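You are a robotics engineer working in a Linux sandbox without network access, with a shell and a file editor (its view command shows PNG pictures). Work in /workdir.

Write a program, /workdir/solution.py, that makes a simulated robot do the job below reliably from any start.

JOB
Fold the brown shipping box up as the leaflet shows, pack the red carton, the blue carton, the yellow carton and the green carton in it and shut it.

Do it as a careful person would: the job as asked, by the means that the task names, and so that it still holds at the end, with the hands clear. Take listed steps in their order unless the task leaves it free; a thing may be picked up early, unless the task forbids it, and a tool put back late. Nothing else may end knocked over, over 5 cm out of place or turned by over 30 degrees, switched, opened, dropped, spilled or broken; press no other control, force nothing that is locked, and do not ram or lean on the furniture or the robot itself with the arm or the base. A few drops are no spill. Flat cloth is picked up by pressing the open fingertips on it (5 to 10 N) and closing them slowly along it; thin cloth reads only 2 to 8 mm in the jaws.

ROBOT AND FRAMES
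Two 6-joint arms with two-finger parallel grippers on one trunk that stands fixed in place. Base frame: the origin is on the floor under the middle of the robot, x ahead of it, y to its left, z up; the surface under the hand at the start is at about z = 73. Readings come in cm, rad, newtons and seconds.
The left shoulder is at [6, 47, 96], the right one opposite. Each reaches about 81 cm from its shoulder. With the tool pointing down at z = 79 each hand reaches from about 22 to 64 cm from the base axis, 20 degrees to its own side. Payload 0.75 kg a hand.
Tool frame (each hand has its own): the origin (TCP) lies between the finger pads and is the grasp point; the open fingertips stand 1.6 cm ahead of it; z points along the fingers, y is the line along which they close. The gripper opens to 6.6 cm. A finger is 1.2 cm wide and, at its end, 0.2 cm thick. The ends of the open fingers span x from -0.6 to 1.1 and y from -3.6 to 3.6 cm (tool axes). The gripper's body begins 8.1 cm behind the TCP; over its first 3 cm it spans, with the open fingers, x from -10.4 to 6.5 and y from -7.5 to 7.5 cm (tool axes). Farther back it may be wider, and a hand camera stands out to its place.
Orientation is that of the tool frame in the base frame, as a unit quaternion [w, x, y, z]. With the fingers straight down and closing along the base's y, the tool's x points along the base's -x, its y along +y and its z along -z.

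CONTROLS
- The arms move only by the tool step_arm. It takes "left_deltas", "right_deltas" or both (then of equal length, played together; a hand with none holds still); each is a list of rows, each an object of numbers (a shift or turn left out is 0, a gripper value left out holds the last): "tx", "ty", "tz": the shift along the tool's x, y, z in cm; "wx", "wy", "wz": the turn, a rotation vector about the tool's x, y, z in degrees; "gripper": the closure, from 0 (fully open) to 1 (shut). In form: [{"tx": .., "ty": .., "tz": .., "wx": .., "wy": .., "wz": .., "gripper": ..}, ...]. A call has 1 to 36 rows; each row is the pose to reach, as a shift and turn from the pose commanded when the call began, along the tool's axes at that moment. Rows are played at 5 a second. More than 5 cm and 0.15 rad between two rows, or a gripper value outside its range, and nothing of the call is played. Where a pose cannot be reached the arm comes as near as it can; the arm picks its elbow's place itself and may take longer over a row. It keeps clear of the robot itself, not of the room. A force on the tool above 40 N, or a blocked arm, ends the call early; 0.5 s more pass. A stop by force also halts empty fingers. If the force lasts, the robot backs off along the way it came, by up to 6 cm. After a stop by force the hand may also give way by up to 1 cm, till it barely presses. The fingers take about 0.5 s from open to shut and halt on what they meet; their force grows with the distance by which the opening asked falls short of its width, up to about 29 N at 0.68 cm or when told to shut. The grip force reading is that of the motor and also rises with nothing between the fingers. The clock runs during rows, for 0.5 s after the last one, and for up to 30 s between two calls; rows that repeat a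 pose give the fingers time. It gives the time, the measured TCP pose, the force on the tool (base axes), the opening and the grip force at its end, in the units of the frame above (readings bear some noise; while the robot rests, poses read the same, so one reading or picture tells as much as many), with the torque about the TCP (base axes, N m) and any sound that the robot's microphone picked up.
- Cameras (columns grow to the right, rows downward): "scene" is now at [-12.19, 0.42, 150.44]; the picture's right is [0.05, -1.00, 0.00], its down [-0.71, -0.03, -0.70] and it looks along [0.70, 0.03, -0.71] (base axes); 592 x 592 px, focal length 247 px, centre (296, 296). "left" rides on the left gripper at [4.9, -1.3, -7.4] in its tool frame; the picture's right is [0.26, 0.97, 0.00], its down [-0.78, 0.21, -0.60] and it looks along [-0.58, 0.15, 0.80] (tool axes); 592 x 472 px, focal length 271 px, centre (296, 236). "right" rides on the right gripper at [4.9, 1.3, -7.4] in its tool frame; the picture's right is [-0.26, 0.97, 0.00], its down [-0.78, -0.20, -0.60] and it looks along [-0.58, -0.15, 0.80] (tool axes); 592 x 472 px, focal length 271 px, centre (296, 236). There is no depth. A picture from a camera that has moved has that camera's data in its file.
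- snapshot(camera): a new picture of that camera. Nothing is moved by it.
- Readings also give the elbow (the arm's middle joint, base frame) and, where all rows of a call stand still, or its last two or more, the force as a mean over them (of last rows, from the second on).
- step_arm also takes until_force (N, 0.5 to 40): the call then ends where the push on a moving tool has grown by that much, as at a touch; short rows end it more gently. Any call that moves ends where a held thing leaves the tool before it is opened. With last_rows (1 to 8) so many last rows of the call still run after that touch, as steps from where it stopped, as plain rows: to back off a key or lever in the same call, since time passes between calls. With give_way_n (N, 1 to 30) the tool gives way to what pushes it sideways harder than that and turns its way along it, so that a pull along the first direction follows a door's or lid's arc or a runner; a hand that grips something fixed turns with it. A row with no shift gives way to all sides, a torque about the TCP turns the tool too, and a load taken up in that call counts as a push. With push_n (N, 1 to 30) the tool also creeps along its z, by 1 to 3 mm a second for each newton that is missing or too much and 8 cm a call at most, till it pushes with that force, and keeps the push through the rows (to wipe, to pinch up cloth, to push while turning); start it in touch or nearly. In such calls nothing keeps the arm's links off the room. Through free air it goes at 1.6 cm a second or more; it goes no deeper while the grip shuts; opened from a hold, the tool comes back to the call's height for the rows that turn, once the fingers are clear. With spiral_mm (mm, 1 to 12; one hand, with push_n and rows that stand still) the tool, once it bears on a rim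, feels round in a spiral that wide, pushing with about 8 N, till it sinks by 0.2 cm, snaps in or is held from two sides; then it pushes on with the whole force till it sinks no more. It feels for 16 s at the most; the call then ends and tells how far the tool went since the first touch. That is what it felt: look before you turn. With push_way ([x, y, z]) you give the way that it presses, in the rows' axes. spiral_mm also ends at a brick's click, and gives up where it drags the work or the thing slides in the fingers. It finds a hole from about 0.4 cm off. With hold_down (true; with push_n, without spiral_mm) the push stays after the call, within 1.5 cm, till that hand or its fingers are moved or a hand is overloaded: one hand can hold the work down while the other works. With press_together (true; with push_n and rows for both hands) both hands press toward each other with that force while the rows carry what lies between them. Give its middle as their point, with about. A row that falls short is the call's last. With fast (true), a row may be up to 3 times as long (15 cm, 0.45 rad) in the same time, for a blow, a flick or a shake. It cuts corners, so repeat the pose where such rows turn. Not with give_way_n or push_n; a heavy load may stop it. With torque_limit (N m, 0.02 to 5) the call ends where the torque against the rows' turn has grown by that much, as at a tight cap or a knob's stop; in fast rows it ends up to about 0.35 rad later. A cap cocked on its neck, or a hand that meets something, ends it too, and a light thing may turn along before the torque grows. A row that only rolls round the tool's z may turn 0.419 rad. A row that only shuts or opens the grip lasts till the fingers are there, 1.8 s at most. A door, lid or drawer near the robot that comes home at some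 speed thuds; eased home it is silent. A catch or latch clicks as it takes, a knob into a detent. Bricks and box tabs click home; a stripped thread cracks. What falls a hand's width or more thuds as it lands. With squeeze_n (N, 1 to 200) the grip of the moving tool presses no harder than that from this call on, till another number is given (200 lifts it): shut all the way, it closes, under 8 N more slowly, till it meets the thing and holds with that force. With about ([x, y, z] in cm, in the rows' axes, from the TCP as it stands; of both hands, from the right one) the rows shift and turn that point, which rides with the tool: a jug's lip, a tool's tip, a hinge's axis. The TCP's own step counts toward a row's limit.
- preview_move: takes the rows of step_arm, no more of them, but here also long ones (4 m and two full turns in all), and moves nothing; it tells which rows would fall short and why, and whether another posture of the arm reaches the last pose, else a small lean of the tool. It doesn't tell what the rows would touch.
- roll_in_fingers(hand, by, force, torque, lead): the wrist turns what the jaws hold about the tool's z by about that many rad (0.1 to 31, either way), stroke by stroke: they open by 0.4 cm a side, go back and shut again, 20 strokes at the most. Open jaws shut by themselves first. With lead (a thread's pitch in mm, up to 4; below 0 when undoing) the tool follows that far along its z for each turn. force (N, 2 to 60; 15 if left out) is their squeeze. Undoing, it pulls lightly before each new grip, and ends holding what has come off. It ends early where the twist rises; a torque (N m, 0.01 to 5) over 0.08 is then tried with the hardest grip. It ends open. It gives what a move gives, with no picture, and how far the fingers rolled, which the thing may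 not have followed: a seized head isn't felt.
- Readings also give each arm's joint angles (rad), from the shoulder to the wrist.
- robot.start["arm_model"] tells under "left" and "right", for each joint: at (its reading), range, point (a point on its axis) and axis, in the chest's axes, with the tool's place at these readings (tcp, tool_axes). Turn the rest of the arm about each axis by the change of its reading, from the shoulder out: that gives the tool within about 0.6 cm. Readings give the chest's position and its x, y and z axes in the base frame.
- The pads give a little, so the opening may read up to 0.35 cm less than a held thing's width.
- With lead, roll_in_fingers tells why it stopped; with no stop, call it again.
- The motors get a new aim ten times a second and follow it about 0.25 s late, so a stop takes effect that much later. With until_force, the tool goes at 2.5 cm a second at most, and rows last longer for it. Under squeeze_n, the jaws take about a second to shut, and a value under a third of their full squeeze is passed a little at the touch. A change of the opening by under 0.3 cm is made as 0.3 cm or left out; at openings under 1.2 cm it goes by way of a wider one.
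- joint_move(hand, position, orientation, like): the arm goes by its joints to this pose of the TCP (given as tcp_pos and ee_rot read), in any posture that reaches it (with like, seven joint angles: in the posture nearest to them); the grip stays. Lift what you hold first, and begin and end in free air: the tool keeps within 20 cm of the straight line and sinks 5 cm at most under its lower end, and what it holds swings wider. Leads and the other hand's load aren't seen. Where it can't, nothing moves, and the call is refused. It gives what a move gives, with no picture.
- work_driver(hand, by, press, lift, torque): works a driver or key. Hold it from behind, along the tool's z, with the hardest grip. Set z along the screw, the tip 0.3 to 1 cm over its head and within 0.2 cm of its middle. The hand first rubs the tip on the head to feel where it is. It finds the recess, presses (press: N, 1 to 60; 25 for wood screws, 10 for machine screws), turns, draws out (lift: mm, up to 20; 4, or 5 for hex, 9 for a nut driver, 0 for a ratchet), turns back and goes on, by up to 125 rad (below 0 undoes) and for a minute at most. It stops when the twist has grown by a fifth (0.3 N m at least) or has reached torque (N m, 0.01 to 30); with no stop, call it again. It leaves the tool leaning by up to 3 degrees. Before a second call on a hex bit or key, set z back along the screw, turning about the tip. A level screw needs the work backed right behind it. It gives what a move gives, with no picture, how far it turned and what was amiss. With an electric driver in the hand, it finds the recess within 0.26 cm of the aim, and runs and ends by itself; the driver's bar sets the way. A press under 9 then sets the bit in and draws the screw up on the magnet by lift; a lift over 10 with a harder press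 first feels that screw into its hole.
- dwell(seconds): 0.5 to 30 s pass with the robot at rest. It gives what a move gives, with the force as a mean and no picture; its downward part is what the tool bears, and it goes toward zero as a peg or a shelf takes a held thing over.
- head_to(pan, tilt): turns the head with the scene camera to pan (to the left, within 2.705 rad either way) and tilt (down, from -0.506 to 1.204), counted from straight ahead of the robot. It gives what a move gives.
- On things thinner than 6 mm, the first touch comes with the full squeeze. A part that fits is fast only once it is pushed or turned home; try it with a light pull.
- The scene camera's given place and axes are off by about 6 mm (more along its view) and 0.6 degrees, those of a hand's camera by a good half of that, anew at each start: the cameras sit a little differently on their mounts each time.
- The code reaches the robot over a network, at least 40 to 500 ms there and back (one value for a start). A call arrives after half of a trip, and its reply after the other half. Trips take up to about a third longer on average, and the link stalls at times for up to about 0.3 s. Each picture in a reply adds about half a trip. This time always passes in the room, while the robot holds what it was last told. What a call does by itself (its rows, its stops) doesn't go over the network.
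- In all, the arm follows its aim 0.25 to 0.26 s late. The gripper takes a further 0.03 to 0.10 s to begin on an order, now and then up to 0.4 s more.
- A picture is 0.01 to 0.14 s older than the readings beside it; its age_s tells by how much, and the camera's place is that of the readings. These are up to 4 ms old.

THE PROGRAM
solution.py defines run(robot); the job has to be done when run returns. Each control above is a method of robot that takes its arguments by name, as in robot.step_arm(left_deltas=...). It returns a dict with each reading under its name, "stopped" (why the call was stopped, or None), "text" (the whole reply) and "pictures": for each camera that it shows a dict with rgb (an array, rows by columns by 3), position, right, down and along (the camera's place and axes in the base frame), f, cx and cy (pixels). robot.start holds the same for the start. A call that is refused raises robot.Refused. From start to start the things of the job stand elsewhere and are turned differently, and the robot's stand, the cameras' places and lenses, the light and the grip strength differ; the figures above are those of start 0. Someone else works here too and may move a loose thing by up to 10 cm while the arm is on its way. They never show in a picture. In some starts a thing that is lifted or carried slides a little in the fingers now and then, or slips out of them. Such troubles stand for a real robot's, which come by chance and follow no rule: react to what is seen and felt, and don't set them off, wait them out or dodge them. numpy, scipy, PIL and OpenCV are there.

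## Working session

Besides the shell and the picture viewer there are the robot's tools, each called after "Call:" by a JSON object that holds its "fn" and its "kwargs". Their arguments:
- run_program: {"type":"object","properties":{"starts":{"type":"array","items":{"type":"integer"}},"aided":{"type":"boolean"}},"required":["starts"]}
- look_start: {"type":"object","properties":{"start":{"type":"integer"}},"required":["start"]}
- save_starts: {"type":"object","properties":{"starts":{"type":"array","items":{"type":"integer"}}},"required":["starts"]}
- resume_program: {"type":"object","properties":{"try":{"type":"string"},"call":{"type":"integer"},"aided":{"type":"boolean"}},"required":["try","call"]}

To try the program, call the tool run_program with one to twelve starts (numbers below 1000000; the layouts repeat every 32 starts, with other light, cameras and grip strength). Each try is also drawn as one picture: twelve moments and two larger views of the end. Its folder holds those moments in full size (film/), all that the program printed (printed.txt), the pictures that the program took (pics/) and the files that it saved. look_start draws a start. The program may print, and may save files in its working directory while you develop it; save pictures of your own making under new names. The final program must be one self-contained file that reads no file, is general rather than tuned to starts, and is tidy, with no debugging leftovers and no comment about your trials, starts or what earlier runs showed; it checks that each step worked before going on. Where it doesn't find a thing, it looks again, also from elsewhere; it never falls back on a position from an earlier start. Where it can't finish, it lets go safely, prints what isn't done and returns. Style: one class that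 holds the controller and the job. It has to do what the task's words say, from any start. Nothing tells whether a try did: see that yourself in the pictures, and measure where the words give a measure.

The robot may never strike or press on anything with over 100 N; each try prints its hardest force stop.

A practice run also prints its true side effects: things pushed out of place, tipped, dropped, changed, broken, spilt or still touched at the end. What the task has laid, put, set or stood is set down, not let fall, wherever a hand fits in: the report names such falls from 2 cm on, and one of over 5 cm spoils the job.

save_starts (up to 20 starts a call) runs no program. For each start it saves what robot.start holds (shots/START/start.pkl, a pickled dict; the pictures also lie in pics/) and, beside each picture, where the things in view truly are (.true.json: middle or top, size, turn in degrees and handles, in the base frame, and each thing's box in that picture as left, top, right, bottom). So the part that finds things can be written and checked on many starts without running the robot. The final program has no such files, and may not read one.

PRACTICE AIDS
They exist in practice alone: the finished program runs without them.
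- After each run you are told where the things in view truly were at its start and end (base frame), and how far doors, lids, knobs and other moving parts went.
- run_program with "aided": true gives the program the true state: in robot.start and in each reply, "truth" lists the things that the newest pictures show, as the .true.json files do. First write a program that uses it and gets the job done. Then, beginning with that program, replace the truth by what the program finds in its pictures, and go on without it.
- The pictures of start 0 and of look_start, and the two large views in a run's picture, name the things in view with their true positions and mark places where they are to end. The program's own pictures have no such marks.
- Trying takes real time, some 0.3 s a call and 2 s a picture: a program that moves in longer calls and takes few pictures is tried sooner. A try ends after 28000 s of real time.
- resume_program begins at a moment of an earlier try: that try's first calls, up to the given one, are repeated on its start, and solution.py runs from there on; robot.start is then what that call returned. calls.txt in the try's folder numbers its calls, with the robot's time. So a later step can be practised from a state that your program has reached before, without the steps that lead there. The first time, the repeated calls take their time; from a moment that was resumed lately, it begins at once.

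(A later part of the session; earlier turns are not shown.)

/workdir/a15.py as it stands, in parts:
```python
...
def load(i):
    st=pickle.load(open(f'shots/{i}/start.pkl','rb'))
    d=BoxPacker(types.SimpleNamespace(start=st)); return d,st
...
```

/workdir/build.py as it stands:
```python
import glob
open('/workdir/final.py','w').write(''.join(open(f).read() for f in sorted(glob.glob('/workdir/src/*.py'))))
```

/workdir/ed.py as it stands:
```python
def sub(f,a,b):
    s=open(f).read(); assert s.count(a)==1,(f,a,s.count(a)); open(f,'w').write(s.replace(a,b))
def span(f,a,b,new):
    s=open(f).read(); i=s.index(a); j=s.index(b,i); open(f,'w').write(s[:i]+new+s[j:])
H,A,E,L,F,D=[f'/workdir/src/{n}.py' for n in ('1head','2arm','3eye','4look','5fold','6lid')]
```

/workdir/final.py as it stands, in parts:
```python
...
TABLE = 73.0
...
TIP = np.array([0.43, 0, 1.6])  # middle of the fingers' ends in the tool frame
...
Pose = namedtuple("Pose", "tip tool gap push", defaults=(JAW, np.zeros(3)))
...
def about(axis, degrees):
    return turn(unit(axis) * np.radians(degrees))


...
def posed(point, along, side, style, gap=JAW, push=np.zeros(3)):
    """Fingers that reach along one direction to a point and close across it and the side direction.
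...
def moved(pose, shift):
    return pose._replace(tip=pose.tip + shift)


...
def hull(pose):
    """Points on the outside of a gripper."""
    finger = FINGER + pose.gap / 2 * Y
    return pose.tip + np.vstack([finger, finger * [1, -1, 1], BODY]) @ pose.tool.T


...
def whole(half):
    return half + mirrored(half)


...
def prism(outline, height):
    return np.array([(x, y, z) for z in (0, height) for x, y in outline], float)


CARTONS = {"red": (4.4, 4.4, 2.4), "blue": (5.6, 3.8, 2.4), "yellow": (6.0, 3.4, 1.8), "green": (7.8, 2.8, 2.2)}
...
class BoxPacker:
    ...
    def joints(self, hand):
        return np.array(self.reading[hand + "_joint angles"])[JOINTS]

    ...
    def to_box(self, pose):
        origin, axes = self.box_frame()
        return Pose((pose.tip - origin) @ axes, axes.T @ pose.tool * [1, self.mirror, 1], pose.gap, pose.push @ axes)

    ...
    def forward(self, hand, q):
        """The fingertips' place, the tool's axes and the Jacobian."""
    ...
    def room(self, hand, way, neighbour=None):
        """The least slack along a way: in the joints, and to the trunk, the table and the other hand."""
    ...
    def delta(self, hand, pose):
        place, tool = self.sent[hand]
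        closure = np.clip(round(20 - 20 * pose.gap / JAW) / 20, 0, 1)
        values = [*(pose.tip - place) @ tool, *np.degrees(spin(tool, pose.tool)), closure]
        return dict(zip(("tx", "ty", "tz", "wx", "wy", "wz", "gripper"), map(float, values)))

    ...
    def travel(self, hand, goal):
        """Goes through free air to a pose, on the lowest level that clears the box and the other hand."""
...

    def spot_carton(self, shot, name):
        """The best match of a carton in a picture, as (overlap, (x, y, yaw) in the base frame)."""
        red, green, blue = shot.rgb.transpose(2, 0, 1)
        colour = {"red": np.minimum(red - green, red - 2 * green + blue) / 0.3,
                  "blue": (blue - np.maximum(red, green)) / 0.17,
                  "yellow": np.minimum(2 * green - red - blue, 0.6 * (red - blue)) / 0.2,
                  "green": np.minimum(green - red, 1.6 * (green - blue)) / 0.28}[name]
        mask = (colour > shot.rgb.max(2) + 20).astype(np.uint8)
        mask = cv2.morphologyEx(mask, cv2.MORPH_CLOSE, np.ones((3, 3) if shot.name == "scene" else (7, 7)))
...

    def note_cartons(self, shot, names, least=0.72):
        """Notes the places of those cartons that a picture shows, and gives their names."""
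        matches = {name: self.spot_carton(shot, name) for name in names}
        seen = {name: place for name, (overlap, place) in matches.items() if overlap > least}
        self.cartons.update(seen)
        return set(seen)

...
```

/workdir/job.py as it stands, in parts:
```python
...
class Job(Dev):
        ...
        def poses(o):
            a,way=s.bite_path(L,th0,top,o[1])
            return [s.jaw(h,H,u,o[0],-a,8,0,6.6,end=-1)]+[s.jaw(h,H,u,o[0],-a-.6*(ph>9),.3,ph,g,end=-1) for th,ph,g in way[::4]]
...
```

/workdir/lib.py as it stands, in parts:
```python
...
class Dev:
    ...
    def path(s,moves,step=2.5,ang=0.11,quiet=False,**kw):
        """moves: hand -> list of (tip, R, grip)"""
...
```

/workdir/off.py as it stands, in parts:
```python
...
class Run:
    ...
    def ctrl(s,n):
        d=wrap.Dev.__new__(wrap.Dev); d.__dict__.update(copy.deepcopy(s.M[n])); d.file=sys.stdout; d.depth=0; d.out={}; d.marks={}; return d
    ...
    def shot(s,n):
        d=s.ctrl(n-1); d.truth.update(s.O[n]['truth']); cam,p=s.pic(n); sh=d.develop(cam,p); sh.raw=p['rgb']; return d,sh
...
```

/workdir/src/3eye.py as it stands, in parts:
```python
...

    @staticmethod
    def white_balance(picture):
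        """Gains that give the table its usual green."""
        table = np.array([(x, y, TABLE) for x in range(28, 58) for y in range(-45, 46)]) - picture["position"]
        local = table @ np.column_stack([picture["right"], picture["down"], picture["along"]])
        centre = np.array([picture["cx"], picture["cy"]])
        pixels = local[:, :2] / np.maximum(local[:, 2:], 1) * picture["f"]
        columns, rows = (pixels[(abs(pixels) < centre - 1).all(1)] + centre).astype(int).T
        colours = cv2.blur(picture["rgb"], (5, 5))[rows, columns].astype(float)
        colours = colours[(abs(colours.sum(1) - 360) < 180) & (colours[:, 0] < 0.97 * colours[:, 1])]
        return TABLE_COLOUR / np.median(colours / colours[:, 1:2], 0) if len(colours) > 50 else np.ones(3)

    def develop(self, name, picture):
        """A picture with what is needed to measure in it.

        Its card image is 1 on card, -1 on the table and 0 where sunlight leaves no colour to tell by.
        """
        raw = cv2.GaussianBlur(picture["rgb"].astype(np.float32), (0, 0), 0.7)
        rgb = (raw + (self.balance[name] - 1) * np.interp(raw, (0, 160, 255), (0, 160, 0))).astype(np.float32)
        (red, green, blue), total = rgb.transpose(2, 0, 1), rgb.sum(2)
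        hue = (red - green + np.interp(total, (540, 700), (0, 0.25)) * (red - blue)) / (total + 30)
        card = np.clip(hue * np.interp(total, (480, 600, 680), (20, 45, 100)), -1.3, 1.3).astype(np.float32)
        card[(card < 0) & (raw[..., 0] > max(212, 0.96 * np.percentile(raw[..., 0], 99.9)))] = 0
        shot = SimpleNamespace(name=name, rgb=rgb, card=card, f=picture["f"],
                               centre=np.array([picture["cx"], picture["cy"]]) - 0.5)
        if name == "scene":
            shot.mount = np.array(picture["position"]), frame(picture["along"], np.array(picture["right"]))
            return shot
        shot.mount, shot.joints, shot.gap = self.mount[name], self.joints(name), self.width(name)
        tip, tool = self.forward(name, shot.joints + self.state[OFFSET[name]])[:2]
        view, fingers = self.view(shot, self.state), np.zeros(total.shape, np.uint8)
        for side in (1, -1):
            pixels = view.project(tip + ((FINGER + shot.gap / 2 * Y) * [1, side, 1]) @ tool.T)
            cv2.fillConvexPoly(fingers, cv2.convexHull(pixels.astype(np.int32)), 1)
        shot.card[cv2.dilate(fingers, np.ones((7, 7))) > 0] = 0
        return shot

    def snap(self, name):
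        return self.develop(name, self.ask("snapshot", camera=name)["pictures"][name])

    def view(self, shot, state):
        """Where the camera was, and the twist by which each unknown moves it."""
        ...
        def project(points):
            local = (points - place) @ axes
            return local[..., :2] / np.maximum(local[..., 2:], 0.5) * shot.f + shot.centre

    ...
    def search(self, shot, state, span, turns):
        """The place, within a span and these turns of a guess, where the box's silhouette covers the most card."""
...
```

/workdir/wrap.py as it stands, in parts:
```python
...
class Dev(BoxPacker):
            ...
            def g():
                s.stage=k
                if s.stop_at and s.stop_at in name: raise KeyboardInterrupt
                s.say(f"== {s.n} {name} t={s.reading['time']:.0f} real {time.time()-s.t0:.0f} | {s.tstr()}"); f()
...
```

```bash
cd /workdir && cat > e1.py <<'E'
from ed import *
span(L,'    def spot_carton(','    def note_cartons(','''    @staticmethod
    def blobs(shot, name):
        """Outlines of the patches that have a carton's colour, taken more and less strictly, and with their glare."""
        (red, green, blue), level = shot.rgb.transpose(2, 0, 1), shot.rgb.max(2)
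        colour, least = {"red": (np.minimum(red - green, red - 2 * green + blue), (12, 24, 39, 55, 60, 50)),
                         "blue": (blue - np.maximum(red, green), (7, 14, 22, 31, 36, 33)),
                         "yellow": (np.minimum(2 * green - red - blue, 0.6 * (red - blue)), (8, 16, 26, 37, 44, 46)),
                         "green": (np.minimum(green - red, green - blue + 4), (12, 22, 30, 34, 31, 25))}[name]
        strength = colour / np.interp(level, (20, 60, 110, 165, 200, 240), least)
        glare = (shot.rgb.sum(2) > 660) & (shot.card > -0.3)
        for mask in (strength > 1.2, strength > 1, strength > 0.85, (strength > 1) | glare):
            mask = cv2.morphologyEx(mask.astype(np.uint8), cv2.MORPH_CLOSE, np.ones((3, 3) if shot.name == "scene" else (7, 7)))
            for contour in cv2.findContours(mask, cv2.RETR_EXTERNAL, cv2.CHAIN_APPROX_NONE)[0]:
                x, y, columns, rows = cv2.boundingRect(contour)
                if len(contour) >= 12 and np.mean(strength[y:y + rows, x:x + columns] > 1) > 0.08:
                    yield cv2.convexHull((contour + np.array([[-0.4, 0], [0.4, 0], [0, -0.4], [0, 0.4]]))
                                         .reshape(-1, 2).astype(np.float32))

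    def spot_carton(self, shot, name):
        """The best match of a carton in a picture, as (overlap, (x, y, yaw) in the base frame)."""
        view, (length, width, height) = self.view(shot, self.state), CARTONS[name]
        corners = prism(whole([(length / 2, -width / 2), (length / 2, width / 2)]), height)
        best = 0, None
        for blob in self.blobs(shot, name):
            ray = view.axes @ [*((blob.min(0) + blob.max(0))[0] / 2 - shot.centre) / shot.f, 1]
            x, y, _ = view.place + ray * (TABLE + height / 2 - view.place[2]) / min(ray[2], -0.01)

            def mismatch(place, blob=blob):
                outline = cv2.convexHull(view.project(corners @ about(Z, 20 * place[2]).T + [*place[:2], TABLE])
                                         .astype(np.float32))
                shared = cv2.intersectConvexConvex(outline, blob)[0]
                return 1 - shared / (cv2.contourArea(outline) + cv2.contourArea(blob) - shared)

            if not (15 < x < 78 and abs(y) < 68):
                continue
            guess = min((np.array([x, y, yaw / 20]) for yaw in range(0, 180, 15)), key=mismatch)
            if mismatch(guess) < 0.6:
                result = minimize(mismatch, guess, method="Nelder-Mead", options=dict(
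                    initial_simplex=guess + 0.4 * np.eye(4, 3), xatol=0.02, fatol=0.002))
                if 1 - result.fun > best[0]:
                    best = 1 - result.fun, result.x * [1, 1, 20]
        return best

''')
E
python3 e1.py; python3 build.py; time python3 a22.py
```

```text
scene red 96 miss 0 ov [0.78 0.87 0.9 ] err [0.32 0.95 1.04] yaw [ 1.54 11.83 15.77]
scene blue 100 miss 4 ov [0.78 0.87 0.91] err [0.67 1.08 1.17] yaw [ 1.13  8.64 14.63]
scene yellow 114 miss 1 ov [0.85 0.89 0.91] err [0.55 0.91 1.21] yaw [1.48 5.96 8.35]
scene green 95 miss 5 ov [0.73 0.82 0.88] err [0.58 1.   1.01] yaw [1.91 6.43 7.1 ]
hand red 116 miss 3 ov [0.88 0.92 0.96] err [0.42 0.98 1.04] yaw [0.57 3.53 8.72]
hand blue 114 miss 2 ov [0.89 0.93 0.96] err [0.39 0.88 1.01] yaw [0.53 1.52 1.67]
hand yellow 191 miss 7 ov [0.79 0.89 0.92] err [0.4  0.86 1.84] yaw [0.76 2.92 7.49]
hand green 170 miss 4 ov [0.86 0.93 0.95] err [0.51 0.9  1.23] yaw [0.46 1.26 2.21]
false [('2#65', 'left', 'green', np.float64(0.78), [49.0, -48.0])]
33
real	1m1.334s
user	1m51.215s
sys	0m4.083s
```

View /workdir/v.png

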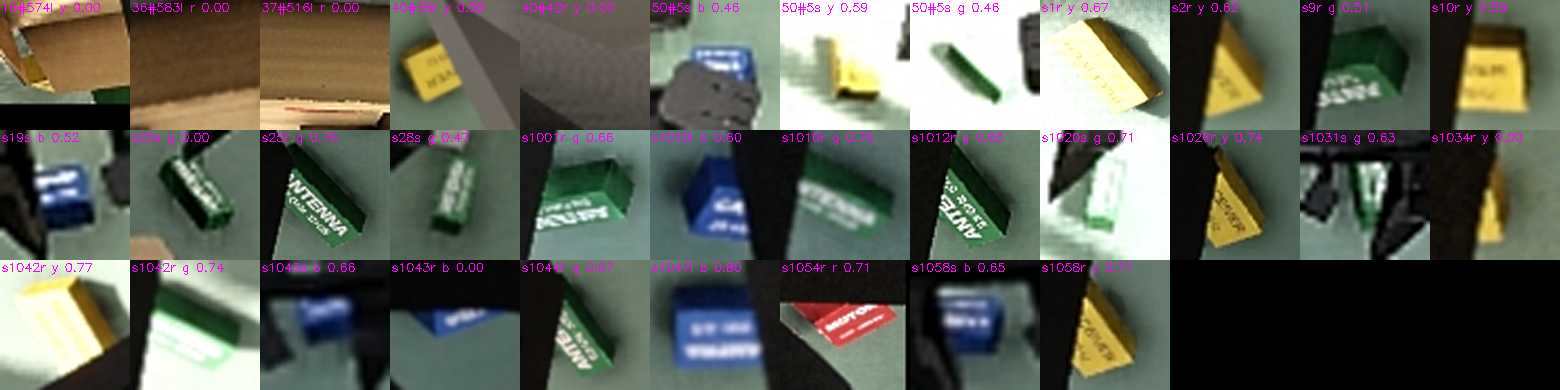

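```bash
cd /workdir && python3 -c "
import pickle
rows=pickle.load(open('spots.pkl','rb'))
print([ (x[1],x[7]) for x in rows if x[1]=='2#65' and x[3]=='green']); print([(x[1],x[7]['centre']) for x in rows if x[1].startswith('2#') and x[3]=='green' and x[7]])"
```

```text
[('2#65', {'name': 'green carton', 'centre': [48.8, -50.7, 74.1], 'size': [7.8, 2.8, 2.2], 'yaw': 116.0, 'tilt': 0, 'foot_top_z': [73.0, 75.2], 'box': [np.int64(8), np.int64(249), np.int64(52), np.int64(275)]})]
[('2#33', [48.8, -50.7, 74.1]), ('2#44', [48.8, -50.7, 74.1]), ('2#48', [48.8, -50.7, 74.1]), ('2#50', [48.8, -50.7, 74.1]), ('2#59', [48.8, -50.7, 74.1]), ('2#63', [48.8, -50.7, 74.1]), ('2#65', [48.8, -50.7, 74.1]), ('2#74', [48.8, -50.7, 74.1])]
```

```bash
cd /workdir; grep -n -B3 -A3 "robot's body" runs/083_start33/log.txt | cut -c1-260 | head -40; grep -l "robot's body" runs/*/log.txt runs/*/printed.txt | head -30; cat exp1.py | head -30; cat dry2.py
```

```text
1072-   option ((0, 12, 1), np.float64(-179.85330547343867)) 0.23
1073- #531 L2 [ 13.96 -40.85   9.9 ] e[ 0.03 -0.03 -0.01] F[ 2. -1.  0.] w6.6/0  | [ 37.8   0.9 181. ] t0 fr=89? top=87 in=92 bk=2 flap=67 nW=89 nfe=90? nbe=89? nwg=95 fW=89 ffe=90? fbe=88 fwg=94
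1074- #532 L5 [ 13.72 -40.85   2.65] e[-0.21 -0.03  1.73] F[-2.  0.  3.] w6.6/0  | [ 37.8   0.9 181. ] t0 fr=89? top=87 in=92 bk=2 flap=67 nW=89 nfe=90? nbe=89? nwg=95 fW=89 ffe=90? fbe=88 fwg=94
1075:   !! 532  ["left hand out of reach, approached as far as the arm can: row 5 (row 5: the arm would meet the robot's body; short by 1.6 cm and 0.0 rad)"]
1076-TROUBLE a pose was out of reach ['step', 'move_carton', 'go', 'move', 'play', 'play', 'halt']
1077-> let_go left right
1078- #533 L3 [ 14.08 -40.9    4.01] e[ 0.36 -0.04  1.36] F[ 0. -1. -6.] w6.6/0  | [ 37.8   0.9 181. ] t0 fr=89? top=87 in=92 bk=2 flap=67 nW=89 nfe=90? nbe=89? nwg=95 fW=89 ffe=90? fbe=88 fwg=94
--
1101-   option ((0, 12, 1), np.float64(-179.69320107051752)) 0.23
1102- #544 L2 [ 13.79 -40.9    9.85] e[ 0.02 -0.06 -0.07] F[-0. -1.  2.] w6.6/0  | [ 37.8   0.9 181. ] t0 fr=89? top=87 in=92 bk=2 flap=67 nW=89 nfe=90? nbe=89? nwg=95 fW=89 ffe=90? fbe=88 fwg=94
1103- #545 L5 [ 13.51 -40.86   2.44] e[-0.26 -0.03  1.53] F[-2. -0.  3.] w6.6/0  | [ 37.8   0.9 181. ] t0 fr=89? top=87 in=92 bk=2 flap=67 nW=89 nfe=90? nbe=89? nwg=95 fW=89 ffe=90? fbe=88 fwg=94
1104:   !! 545  ["left hand out of reach, approached as far as the arm can: row 5 (row 5: the arm would meet the robot's body; short by 1.4 cm and 0.0 rad)"]
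1105-TROUBLE a pose was out of reach ['step', 'move_carton', 'go', 'move', 'play', 'play', 'halt']
1106-> let_go left right
1107- #546 L3 [ 13.89 -40.97   3.52] e[ 0.38 -0.11  1.08] F[ 1. -1. -5.] w6.6/0  | [ 37.8   0.9 181. ] t0 fr=89? top=87 in=92 bk=2 flap=67 nW=89 nfe=90? nbe=89? nwg=95 fW=89 ffe=90? fbe=88 fwg=94
--
1130-   option ((0, 12, 1), np.float64(-179.66634874965095)) 0.23
1131- #557 L2 [ 13.76 -40.9    9.89] e[-0.05 -0.04 -0.02] F[1. 1. 0.] w6.6/0  | [ 37.8   0.9 181. ] t0 fr=89? top=87 in=92 bk=2 flap=67 nW=89 nfe=90? nbe=89? nwg=95 fW=89 ffe=90? fbe=88 fwg=94
1132- #558 L5 [ 13.76 -40.91   2.86] e[-0.05 -0.05  1.94] F[-2.  0.  2.] w6.6/0  | [ 37.8   0.9 181. ] t0 fr=89? top=87 in=92 bk=2 flap=67 nW=89 nfe=90? nbe=89? nwg=95 fW=89 ffe=90? fbe=88 fwg=94
1133:   !! 558  ["left hand out of reach, approached as far as the arm can: row 5 (row 5: the arm would meet the robot's body; short by 1.9 cm and 0.0 rad)"]
1134-TROUBLE a pose was out of reach ['step', 'move_carton', 'go', 'move', 'play', 'play', 'halt']
1135-> let_go left right
1136- #559 L3 [ 14.21 -41.     4.39] e[ 0.45 -0.09  1.53] F[ 1. -0. -5.] w6.6/0  | [ 37.8   0.9 181. ] t0 fr=89? top=87 in=92 bk=2 flap=67 nW=89 nfe=90? nbe=89? nwg=95 fW=89 ffe=90? fbe=88 fwg=94
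--
1159-   option ((0, 12, 1), np.float64(-179.62263621762017)) 0.23
1160- #570 L2 [ 13.87 -40.99   9.77] e[ 0.15 -0.06 -0.14] F[1. 0. 1.] w6.6/0  | [ 37.8   0.9 181. ] t0 fr=89? top=87 in=92 bk=2 flap=67 nW=89 nfe=90? nbe=89? nwg=95 fW=89 ffe=90? fbe=88 fwg=94
1161- #571 L5 [ 13.48 -40.97   2.67] e[-0.24 -0.05  1.75] F[-2. -0.  2.] w6.6/0  | [ 37.8   0.9 181. ] t0 fr=89? top=87 in=92 bk=2 flap=67 nW=89 nfe=90? nbe=89? nwg=95 fW=89 ffe=90? fbe=88 fwg=94
1162:   !! 571  ["left hand out of reach, approached as far as the arm can: row 5 (row 5: the arm would meet the robot's body; short by 1.7 cm and 0.0 rad)"]
1163-TROUBLE a pose was out of reach ['step', 'move_carton', 'go', 'move', 'play', 'play', 'halt']
1164-> let_go left right
1165- #572 L3 [ 13.92 -41.06   4.01] e[ 0.44 -0.09  1.35] F[ 1. -1. -6.] w6.6/0  | [ 37.8   0.9 181. ] t0 fr=89? top=87 in=92 bk=2 flap=67 nW=89 nfe=90? nbe=89? nwg=95 fW=89 ffe=90? fbe=88 fwg=94
runs/077_start0/log.txt
runs/083_start33/log.txt
runs/015_start0/printed.txt
runs/016_start0/printed.txt
runs/034_start0/printed.txt
runs/035_start0/printed.txt
runs/036_start0/printed.txt
runs/037_start0/printed.txt
runs/047_start0/printed.txt
import wrap,numpy as np
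from final import *
def fine(d,tag=''):
    g=d.tangle; r=np.radians; f,tp,i=g('front'),g('top'),g('inner')
    y=-8.15-4.8*np.cos(r(f))-.7*np.cos(r(f+tp))-4.9*np.cos(r(f+tp+i)); z=.15+4.8*np.sin(r(f))+.7*np.sin(r(f+tp))+4.9*np.sin(r(f+tp+i))
    p=d.reached(d.fore)
    d.say(d.n,tag,f,tp,i,f'tab y {y:.3f} z {z:.3f} tip {p.tip} w{p.gap:.2f}/{d.reading[d.fore+"_finger_force"]:.0f} F{d.reading[d.fore+"_contact_force"]} clicks {d.clicks}')
def watch(d):
    old=d.after
    def after(name,k,r):
        old(name,k,r)
        if name=='step_arm': o=d.reading; d.reading=r; fine(d); d.reading=o
    d.after=after
def seat(d):
    watch(d); d.expect_front(90,80,100); d.let_go(d.rear); d.seat_tabs(); d.press_front(); d.survey(d.fore,'front')
import pickle,json,sys,time,numpy as np,traceback
from final import *
import final
np.set_printoptions(precision=2,suppress=True,linewidth=190)
class Fake:
    class Refused(Exception): pass
    def __init__(s,n):
        s.start=pickle.load(open(f'/workdir/shots/{n}/start.pkl','rb')); s.r=dict(s.start); s.n=0; s.rows=0
        s.truth={t['name']:t for t in json.load(open(f'/workdir/shots/{n}/pics/000_scene.true.json'))['things']}
    def step_arm(s,**k):
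        s.n+=1; d=s.d; L=set()
        for h in HANDS:
            rows=k.get(h+'_deltas')
            if not rows: continue
            L.add(len(rows)); assert len(rows)<=36
            p0,R0=d.sent[h]; lp,lR=p0,R0
            for r in rows:
                p=p0+R0@[r['tx'],r['ty'],r['tz']]; R=R0@turn(np.radians([r['wx'],r['wy'],r['wz']]))
                if max(np.linalg.norm(p-lp)/5,np.linalg.norm(spin(lR,R))/.15)>(3 if k.get('fast') else 1): print('ROW TOO LONG',np.linalg.norm(p-lp),np.linalg.norm(spin(lR,R)),[f.name for f in traceback.extract_stack()[-7:]])
                lp,lR=p,R
            q=np.zeros(7); q[JOINTS]=d.aim[h]; s.r=dict(s.r); s.r[h+'_joint angles']=q
            s.r[h+'_gripper_width']=max(s.held,JAW*(1-r['gripper']))
        assert len(L)==1,L
        s.rows+=L.pop(); s.r['stopped']=None; s.r['text']='heard: click'; s.r['left_finger_force']=s.r['right_finger_force']=9
        return s.r
    held=0
    def dwell(s,seconds): return s.r
    def joint_move(s,**k): return s.r
class Dry(BoxPacker):
    log=None; cartonly=False; thresh=.1
    def __init__(s,n,seed,amp=1):
        r=Fake(n); r.d=s; BoxPacker.__init__(s,r); s.rng=np.random.default_rng(seed); s.log=[]
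        s.state[:12]=s.rng.uniform(-1,1,12)*np.radians([1.5,1,1.2,5,3,5]*2)*amp
        s.tc={k:np.array([*r.truth[k+' carton']['centre'][:2],r.truth[k+' carton']['yaw']]) for k in CARTONS}
    def snap(s,name): s.robot.n+=1; return SimpleNamespace(name=name)
    def develop(s,*a): return None
    def match_fingers(s,sh): pass
    def match_box(s,sh,st): return SimpleNamespace(state=st,spread=s.spread,support=100,conflict=0)
    def search(s,sh,st,*a): return 1,st.copy()
    def scan(s,sh,st,n): return st
    def is_sound(s,f): return True
    def find_blank(s,sh):
        b=s.robot.truth['brown shipping box']; yaw=b['yaw']%360; s.mirror=1 if 90<yaw<270 else -1
        s.state[PLACE]=b['centre'][0],s.mirror*b['centre'][1],yaw if s.mirror>0 else (180-yaw)%360
        s.fore,s.rear=HANDS[::s.mirror]; return True
    def expect(s,name,a,d=6):
        if name.endswith('wall') and a>80: a=87
        if name=='lid' and a>80: a=91
        BoxPacker.expect(s,name,a,d)
    def note_cartons(s,sh,names,least=0):
        if len(names)==1 and getattr(s,'looks',1)%2==0: s.cartons[s.now]=np.array(s.goal)
        for k in names:
            if k not in s.cartons: s.cartons[k]=s.tc[k]
        return set(names)
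    def sample(s,im,px,*a): return -np.ones(len(px))
    def view(s,*a): return SimpleNamespace(project=lambda p:p[:,:2])
    def roll_front(s):
        s.robot.held=.9
        try: return BoxPacker.roll_front(s)
        finally: s.robot.held=0
    def move_carton(s,name,*a,**k):
        s.robot.held=CARTONS[name][1]-.1
        try: s.now=name; return BoxPacker.move_carton(s,name,*a,**k)
        finally: s.robot.held=0
    def snap(s,name): s.robot.n+=1; return SimpleNamespace(name=name,card=None)
    def choose(s,hand,way,options,enough=.2,neighbour=None):
        who='>'.join(f.name for f in traceback.extract_stack()[-5:-1] if f.name not in('approach','step','until','<lambda>'))
        try: o=BoxPacker.choose(s,hand,way,options,enough,neighbour)
        except RuntimeError:
            print('  NO ROOM',who,hand,[round(s.room(hand,way(o),neighbour),2) for o in options][:12]); raise
        if 'move_carton' in who:
            s.goal=s.to_base(way(o)[-1]).tip[:2].tolist()+[o[1]]; s.looks=getattr(s,'looks',0)+1
            if s.looks%2==0 and s.cartonly: print('    ',s.now,s.cartons[s.now],'->',np.array(s.goal),o[0],round(s.room(hand,way(o)),2),options.index(o))
        r=s.room(hand,way(o),neighbour); s.log.append((who,r))
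        if r<s.thresh: print('  ',who,hand,o if not isinstance(o,Pose) else '',round(r,2))
        return o
if __name__=='__main__':
    for n in map(int,sys.argv[2:]):
        d=Dry(n,n); d.thresh=float(sys.argv[1]); t=time.time()
        if d.thresh<0:
            d.cartonly=True; d.find_blank(None); d.let_go(*HANDS)
            try:
                d.make_room(); d.state[PLACE]=PACK_SPOT
                for k in CREASES: d.expect(k,0 if k in('back','lid') else 88)
                d.pack()
            except RuntimeError as e: print('FAIL',e)
        else: d.work()
        pass; print(n,'calls',d.robot.n,'rows',d.robot.rows,f'{time.time()-t:.0f}s',d.state[:12]*57.3)
```

```bash
cd /workdir && cat > a25.py <<'E'
from off import *
R=Run('083_start33')
for n in (531,532,545,558):
    d=R.ctrl(n) if n in R.M else None
    r=R.O[n]['reading']; d.reading=r
    for lab,q in (('reached',d.joints('left')),):
        tip,tool=d.forward('left',q)[:2]; P=hull(Pose(tip,tool,6.6)); g=np.maximum(P[:,0]-18,P[:,2]-83.2); k=g.argmin()
        print(n,lab,tip,'x',tool[:,0],'z',tool[:,2],'gap',g[k],P[k],(P[k]-tip)@tool, 'minx',P[:,0].min(), r['left_elbow'], d.state[:6]*57.3)
import glob
for i in range(32):
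    T={x['name']:x for x in json.load(open(f'shots/{i}/pics/000_scene.true.json'))['things']}
    print(i,[(k[0],T[k+' carton']['centre'][:2],T[k+' carton']['yaw']) for k in CARTONS if k+' carton' in T and T[k+' carton']['centre'][0]<30],end='; ')
E
python3 a25.py; grep "robot's body" runs/077_start0/log.txt | cut -c1-200
```

```text
531 reached [23.25 41.96 82.9 ] x [ 0.91  0.35 -0.21] z [-0.2  -0.05 -0.98] gap 2.9966218310846067 [21.   45.75 85.63] [-1.29 -4.41 -2.4 ] minx 14.465982934836532 [7.62, 46.7, 126.49] [-0.1   0.35 -0.38  1.53 -0.37 -1.9 ]
532 reached [23.45 41.8  75.71] x [ 0.92  0.34 -0.2 ] z [-0.2  -0.05 -0.98] gap 2.1154943839568006 [20.02 46.76 85.32] [-3.4 -6.  -9. ] minx 14.581669627560936 [16.22, 45.0, 124.8] [-0.1   0.35 -0.38  1.53 -0.37 -1.9 ]
545 reached [23.52 41.79 75.51] x [ 0.92  0.34 -0.2 ] z [-0.2  -0.06 -0.98] gap 1.9429531301007472 [19.57 48.14 85.14] [-3.4 -7.5 -9. ] minx 14.688602562875543 [16.59, 44.91, 124.59] [-0.1   0.35 -0.39  1.53 -0.37 -1.89]
558 reached [23.27 41.84 75.92] x [ 0.92  0.34 -0.21] z [-0.2  -0.06 -0.98] gap 2.129138954966546 [20.13 47.14 83.61] [-2.72 -6.16 -7.2 ] minx 14.483438618429561 [16.0, 45.1, 124.9] [-0.1   0.35 -0.39  1.53 -0.37 -1.89]
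0 []; 1 [('r', [23.3, 41.7], -160.0)]; 2 []; 3 [('r', [28.1, 25.9], 93.0)]; 4 []; 5 [('b', [28.8, 42.1], -91.0)]; 6 []; 7 []; 8 []; 9 []; 10 []; 11 [('r', [26.4, 35.4], -37.0), ('g', [29.0, -20.2], 8.0)]; 12 []; 13 []; 14 []; 15 [('r', [29.4, 30.0], 159.0), ('y', [26.2, -23.0], -50.0), ('g', [28.3, -50.2], -92.0)]; 16 []; 17 []; 18 []; 19 []; 20 []; 21 [('r', [29.3, 27.3], -119.0)]; 22 []; 23 []; 24 []; 25 [('r', [27.6, 36.7], 128.0), ('y', [27.1, -48.2], 104.0)]; 26 []; 27 [('r', [27.8, 31.9], 52.0)]; 28 [('y', [24.3, -29.4], -106.0)]; 29 []; 30 []; 31 [];    !! 309  ["right hand out of reach, approached as far as the arm can: row 4 (row 4: the arm would meet the robot's body; short by 0.6 cm and 0.0 rad)"]
```

```bash
cd /workdir && cat > exp2.py <<'E'
import wrap,numpy as np,pickle
from final import *
def probe(d):
    out=[]
    for hand,sg in (('left',1),):
      for yaw in range(0,360,30):
        for lean in (0,14,-14,28,-28):
            side=about(Z,yaw)[:,0]
            def P(x,y,z): return posed(np.array([x,sg*y,z]),-Z,side,(lean,1))
            if d.room(hand,[d.to_box(P(30,36,88))])<0: continue
            d.travel(hand,d.to_box(P(30,36,88))) if lean==0 else None
            rows=[];poses=[]
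            for x,y in ((23,42),(25,48),(21.5,36),(22.5,28),(24,20)):
                for z in (86,73.8,86):
                    p=P(x,y,z); poses.append(p); rows.append(d.delta(hand,Pose(p.tip-p.tool@TIP,p.tool)))
            try: t=d.robot.robot.preview_move(**{hand+'_deltas':rows})['text']
            except Exception as e: t='ERR '+str(e)
            out.append((hand,yaw,lean,poses,t))
    pickle.dump(out,open('probe.pkl','wb')); print(out[0][-1]); print(out[7][-1])
E
cat > solution.py <<'E'
import sys; sys.path.insert(0,'/workdir')
import wrap,exp2
def run(robot): wrap.run(robot,do=exp2.probe,budget=600)
E
sed -i 's/for mask in (strength > 1.2, strength > 1, strength > 0.85, (strength > 1) | glare):/for mask in (*(strength > share for share in (1.2, 1, 0.85, 0.72)), (strength > 1) | glare):/' src/4look.py; python3 build.py
```

```text
(no output)
```

Call:
{"fn": "run_program", "kwargs": {"starts": [0], "aided": true}}

```text
start 0: the program ran to its end; ended at 44 s after 69 calls; force stops 0; side effects: none; picture: runs/087_start0/film.png
truly, at the start (base frame, cm): brown shipping box middle [43.1, 3.1, 73.1], turned 161.0 degrees; red carton middle [51.0, 33.5, 74.2], turned -124.0 degrees; brown shipping box inside top [43.1, 3.0, 73.3], turned 161.0 degrees; blue carton middle [40.9, 43.4, 74.2], turned 110.0 degrees; yellow carton middle [37.6, -35.3, 73.9], turned 110.0 degrees; green carton middle [61.9, -40.6, 74.1], turned -74.0 degrees; brown shipping box lid middle [36.3, -16.4, 73.1], turned to 0.0 degrees (shut 90.0, open 0.0); brown shipping box back wall middle [39.6, -6.9, 73.1], turned to -0.0 degrees (shut 90.0, open 0.0); brown shipping box left lid wing middle [46.6, -20.3, 73.1], turned to 0.0 degrees (shut 90.0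, open 0.0); brown shipping box right front ear middle [35.3, 17.2, 73.1], turned to -0.0 degrees (shut 90.0, open 0.0); brown shipping box lid flap middle [33.1, -25.4, 73.1], turned to 0.0 degrees (shut 90.0, open 0.0); brown shipping box left back ear middle [51.0, -10.8, 73.1], turned to 0.0 degrees (shut 90.0, open 0.0); brown shipping box right lid wing middle [25.8, -13.0, 73.1], turned to 0.0 degrees (shut 90.0, open 0.0); brown shipping box wall top middle [47.5, 15.7, 73.1], turned to -0.0 degrees (shut 90.0, open 0.0); brown shipping box front wall middle [46.6, 13.1, 73.1], turned to -0.0 degrees (shut 90.0, open 0.0); brown shipping box inner wall middle [48.4, 18.2, 73.1], turned to -0.0 degrees (shut 90.0, open 0.0)
truly, at the end (base frame, cm): brown shipping box middle [43.1, 3.1, 73.1], turned 161.0 degrees; red carton middle [51.0, 33.5, 74.2], turned -124.0 degrees; brown shipping box inside top [43.1, 3.0, 73.3], turned 161.0 degrees; blue carton middle [40.9, 43.4, 74.2], turned 110.0 degrees; yellow carton middle [37.6, -35.3, 73.9], turned 110.0 degrees; green carton middle [61.9, -40.6, 74.1], turned -74.0 degrees; brown shipping box lid middle [36.3, -16.4, 73.1], turned to 0.0 degrees (shut 90.0, open 0.0); brown shipping box back wall middle [39.6, -6.9, 73.1], turned to -0.0 degrees (shut 90.0, open 0.0); brown shipping box left lid wing middle [46.6, -20.3, 73.1], turned to 0.0 degrees (shut 90.0, open 0.0); brown shipping box right front ear middle [35.3, 17.2, 73.1], turned to -0.0 degrees (shut 90.0, open 0.0); brown shipping box lid flap middle [33.1, -25.4, 73.1], turned to 0.0 degrees (shut 90.0, open 0.0); brown shipping box left back ear middle [51.0, -10.8, 73.1], turned to 0.0 degrees (shut 90.0, open 0.0); brown shipping box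 right lid wing middle [25.8, -13.0, 73.1], turned to 0.0 degrees (shut 90.0, open 0.0); brown shipping box right back ear middle [28.3, -2.8, 73.1], turned to 0.0 degrees (shut 90.0, open 0.0); brown shipping box inner wall middle [48.4, 18.2, 73.1], turned to -0.0 degrees (shut 90.0, open 0.0); brown shipping box wall top middle [47.5, 15.7, 73.1], turned to -0.0 degrees (shut 90.0, open 0.0)
truly, parts that move: brown shipping box lid turns from 90 (shut) to 0 (open) degrees: 0 at the start, 0 to 0 on the way, 0 at the end; brown shipping box back wall turns from 90 (shut) to 0 (open) degrees: -0 at the start, -0 to -0 on the way, -0 at the end; brown shipping box left lid wing turns from 90 (shut) to 0 (open) degrees: 0 at the start, 0 to 0 on the way, 0 at the end; brown shipping box right front ear turns from 90 (shut) to 0 (open) degrees: -0 at the start, -0 to -0 on the way, -0 at the end; brown shipping box lid flap turns from 90 (shut) to 0 (open) degrees: 0 at the start, 0 to 0 on the way, 0 at the end; brown shipping box left back ear turns from 90 (shut) to 0 (open) degrees: 0 at the start, 0 to 0 on the way, 0 at the end; brown shipping box right lid wing turns from 90 (shut) to 0 (open) degrees: 0 at the start, 0 to 0 on the way, 0 at the end; brown shipping box wall top turns from 90 (shut) to 0 (open) degrees: -0 at the start, -0 to -0 on the way, -0 at the end
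left hand would fall short: row 2, 3, 4, 5, 6, 8 (row 2: the arm would meet the robot's body; short by 7.6 cm and 0.0 rad; another posture of the arm reaches the last pose)
left hand would fall short: row 2, 3, 5, 6, 8, 9, 11, 12, 14, 15 (row 2: the arm would meet the robot's body; short by 9.4 cm and 0.0 rad; another posture of the arm reaches the last pose)
end 12 real 154 cpu 2 {'joint_move': array([1.  , 0.94]), 'step_arm': array([11.  , 33.37])} | [ 43.1   3.1 161. ] t0  | err [ -43.1   -3.1 -161. ]
```

```bash
cd /workdir && cat > a26.py <<'E'
from off import *
import re
D=pickle.load(open('runs/087_start0/probe.pkl','rb'))
for hand,yaw,lean,poses,t in D:
    m=re.search(r'row ([\d, ]+) \(row (\d+): ([^;]*); short by ([\d.]+) cm and ([\d.]+)',t)
    def gap(p):
        P=hull(p); g=np.maximum(P[:,0]-18,P[:,2]-83.2); k=g.argmin(); return round(g[k],1),((P[k]-p.tip)@p.tool).round(1),P[k].round(1)
    gs=[gap(poses[k])[0] for k in range(1,15,3)]
    if not m: print(yaw,lean,'free',np.array(gs)); continue
    rows=[int(x) for x in m.group(1).split(',')]; k=int(m.group(2))-1; s=float(m.group(4))
    print(yaw,lean,''.join('X' if j+1 in rows else '.' for j in range(1,15,3)),np.array(gs),'row',k+1,m.group(3)[-12:],s,*(gap(moved(poses[k],s*Z)) if k%3==1 else ()))
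E
python3 a26.py
```

```text
0 0 XXX.. [1.6 1.6 0.1 1.1 1.6] row 2 robot's body 7.6 3.0 [-2.   3.3 -4.8] [21.  38.7 86.2]
0 14 XX... [2.9 3.3 2.4 2.6 2.9] row 2 robot's body 3.0 3.9 [-3.4 -7.5 -9. ] [21.9 49.5 86.5]
0 -14 XXXXX [-1.2 -1.2 -1.4 -1.2 -1.2] row 1 robot's body 0.8
0 28 .X... [4.2 4.9 3.  4.  4.3] row 4 he shoulder) 3.8
0 -28 XXXXX [-4.5 -4.5 -4.5 -4.5 -4.5] row 1 robot's body 2.8
30 0 XXXX. [-0.4  0.3 -1.9 -0.9 -0.4] row 2 robot's body 4.3 0.5 [-2.3 -5.6 -5.6] [18.2 45.7 83.7]
30 14 ..X.. [ 0.3  2.3 -0.4  0.3  1.3] row 8 robot's body 4.6 0.3 [-1.8 -5.  -4. ] [18.3 40.  82.8]
30 -14 XXXXX [-2.  -1.4 -2.9 -2.4 -1.4] row 2 robot's body 9.4 1.7 [-1.  -4.1 -1.6] [19.7 44.9 84.6]
30 28 free [2.3 4.2 0.8 1.8 3.3]
30 -28 XXXXX [-4.5 -4.5 -4.5 -4.5 -4.5] row 2 robot's body 12.2 2.8 [-0.6 -3.5  0. ] [20.8 44.8 86. ]
60 0 XXXXX [-1.7 -0.4 -2.9 -2.2 -0.7] row 2 robot's body 7.2 0.5 [-1.3 -4.4 -2.4] [18.5 43.1 83.4]
60 14 X.XXX [-0.8  0.3 -2.1 -1.3 -0.1] row 2 robot's body 5.4 0.4 [-1.8 -5.  -4. ] [18.3 43.8 83.6]
60 -14 XXXXX [-2.5 -1.4 -3.6 -2.9 -1.6] row 2 robot's body 8.7 0.7 [-1.  -4.1 -1.6] [18.7 42.8 83.9]
60 28 X.XX. [-0.2  1.1 -1.3 -0.3  0.4] row 2 robot's body 0.9 0.2 [-2.7 -6.2 -7.2] [18.2 45.9 82.6]
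60 -28 XXXXX [-4.5 -3.4 -4.5 -4.5 -4.1] row 2 robot's body 10.5 1.7 [-0.8 -3.3 -0.8] [19.6 42.7 84.9]
90 0 XXXXX [-1.2 -0.4 -2.4 -1.7 -0.4] row 2 robot's body 6.7 0.5 [-1.5 -4.7 -3.2] [18.3 40.5 83.7]
90 14 XXXXX [-1.2 -0.5 -2.7 -1.7 -1.2] row 2 robot's body 7.6 0.6 [ 1.3 -4.4 -2.4] [18.6 43.8 83.5]
90 -14 XXXXX [-1.4 -0.5 -2.7 -1.7 -1.4] row 2 robot's body 6.1 0.3 [-1.8 -5.  -4. ] [18.  39.3 83.5]
90 28 XXXXX [-2.4 -0.5 -2.7 -2.4 -1.5] row 2 robot's body 8.7 0.9 [ 1.  -4.1 -1.6] [18.9 43.7 83.7]
90 -28 XXXXX [-2.5 -0.5 -2.8 -2.8 -1.5] row 2 robot's body 7.4 0.4 [-1.5 -4.7 -3.2] [18.3 39.1 83.6]
120 0 X.XXX [-1.7 -0.4 -2.9 -2.2 -0.7] row 2 robot's body 5.6 0.1 [ 1.5 -4.7 -3.2] [18.1 41.  82.6]
120 14 XXXXX [-2.5 -1.2 -3.6 -2.9 -1.6] row 2 robot's body 9.0 1.0 [ 1.  -4.1 -1.6] [18.7 41.2 84.2]
120 -14 X.XX. [-0.8  0.3 -2.1 -1.3  0.1] row 2 robot's body 3.9 -0.0 [ 2.  -5.3 -4.8] [18. 40. 83.]
120 28 XXXXX [-3.4 -2.4 -4.3 -3.7 -2.6] row 2 robot's body 11.6 2.2 [ 0.6 -3.3  0. ] [19.9 40.8 85.4]
120 -28 ..XX. [ 0.   1.5 -1.3 -0.4  0.5] row 8 robot's body 7.0 -0.1 [ 1.  -4.1 -1.6] [17.9 34.1 83. ]
150 0 X.XX. [-0.9  0.2 -1.9 -0.9 -0.8] row 2 robot's body 1.0 -0.4 [ 2.7 -6.2 -7.2] [17.6 38.  82. ]
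150 14 XXXXX [-2.5 -1.4 -2.9 -2.5 -2.4] row 2 robot's body 8.2 1.2 [ 1.3 -4.4 -2.4] [19.2 39.1 84.1]
150 -14 free [ 0.5  2.2 -0.4  0.5  1.2]
150 28 XXXXX [-4.5 -3.2 -4.5 -4.5 -3.6] row 2 robot's body 11.5 2.7 [ 0.8 -3.3 -0.8] [20.4 39.7 85.9]
150 -28 free [2.3 4.3 1.2 1.8 3.3]
180 0 X.XX. [-0.9  0.9 -0.9 -0.9 -0.1] row 2 robot's body 1.3 0.4 [ 4.9 -3.  -8.5] [18.1 39.  83.6]
180 14 XXXXX [-2.5 -1.  -2.5 -2.5 -2. ] row 2 robot's body 7.6 2.3 [ 1.8  3.3 -4. ] [20.3 45.3 85. ]
180 -14 free [1.1 3.1 0.5 0.6 2.1]
180 28 XXXXX [-4.4 -3.1 -4.5 -4.5 -3.4] row 2 robot's body 11.3 3.3 [ 1.  -3.3 -1.6] [21.3 38.7 86.3]
180 -28 free [3.6 5.6 2.1 3.1 4.6]
210 0 ..XX. [-0.9  0.2 -1.9 -0.9 -0.8] row 8 robot's body 5.4 -0.2 [ 1.5  4.7 -3.2] [17.8 39.3 82.4]
210 14 X.XXX [-2.5 -1.4 -2.9 -2.5 -2.4] row 2 robot's body 7.1 0.7 [ 1.5  4.7 -3.2] [18.7 44.9 83.8]
210 -14 free [ 0.5  2.2 -0.4  0.5  1.2]
210 28 XXXXX [-4.5 -3.2 -4.5 -4.5 -3.6] row 2 robot's body 11.3 2.5 [ 0.8  3.3 -0.8] [20.4 44.3 85.7]
210 -28 free [2.3 4.3 1.2 1.8 3.3]
240 0 X.XXX [-1.7 -0.4 -2.9 -2.2 -0.7] row 2 robot's body 6.4 0.2 [ 1.5  4.7 -3.2] [18.1 43.  83.4]
240 14 XXXXX [-2.5 -1.2 -3.6 -2.9 -1.6] row 2 robot's body 8.3 0.7 [ 1.   4.1 -1.6] [18.7 42.8 83.5]
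240 -14 X.XX. [-0.8  0.3 -2.1 -1.3  0.1] row 2 robot's body 3.8 -0.0 [ 2.   5.3 -4.8] [18.  44.  82.9]
240 28 XXXXX [-3.4 -2.4 -4.3 -3.7 -2.6] row 2 robot's body 10.0 1.2 [ 0.8  3.8 -0.8] [19.2 43.  84.4]
240 -28 ..XX. [ 0.   1.5 -1.3 -0.4  0.5] row 8 robot's body 6.9 -0.1 [ 1.   4.1 -1.6] [17.9 37.9 82.9]
270 0 XXXXX [-1.2 -0.4 -2.4 -1.7 -0.4] row 2 robot's body 7.1 0.6 [-1.3  4.4 -2.4] [18.6 43.3 83.3]
270 14 XXXXX [-1.2 -0.5 -2.7 -1.7 -1.2] row 2 robot's body 6.0 0.2 [ 1.8  5.  -4. ] [18.  39.3 83.4]
270 -14 XXXXX [-1.4 -0.5 -2.7 -1.7 -1.4] row 2 robot's body 7.4 0.6 [-1.3  4.4 -2.4] [18.6 43.8 83.3]
270 28 XXXXX [-2.4 -0.5 -2.7 -2.4 -1.5] row 2 robot's body 7.0 0.3 [ 1.5  4.7 -3.2] [18.3 39.1 83.2]
270 -28 XXXXX [-2.5 -0.5 -2.8 -2.8 -1.5] row 2 robot's body 9.4 1.2 [-1.   4.1 -1.6] [18.9 43.7 84.4]
300 0 XXXXX [-1.7 -0.4 -2.9 -2.2 -0.7] row 2 robot's body 6.2 0.1 [-1.5  4.7 -3.2] [18.1 41.  83.2]
300 14 X.XXX [-0.8  0.3 -2.1 -1.3 -0.1] row 2 robot's body 4.8 0.3 [-1.8  5.  -4. ] [18.3 40.2 83. ]
300 -14 XXXXX [-2.5 -1.4 -3.6 -2.9 -1.6] row 2 robot's body 10.0 1.3 [-0.8  3.8 -0.8] [19.2 40.9 84.5]
300 28 X.XXX [-0.2  1.1 -1.3 -0.3  0.4] row 2 robot's body 0.9 0.2 [-2.7  6.2 -7.2] [18.2 38.1 82.6]
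300 -28 XXXXX [-4.5 -3.4 -4.5 -4.5 -4.1] row 2 robot's body 12.3 2.9 [-0.6  3.3  0. ] [19.9 40.8 86.1]
330 -14 XXXXX [-2.  -1.4 -2.9 -2.4 -1.4] row 1 robot's body 0.8
330 -28 XXXXX [-4.5 -4.5 -4.5 -4.5 -4.5] row 1 robot's body 2.9
```

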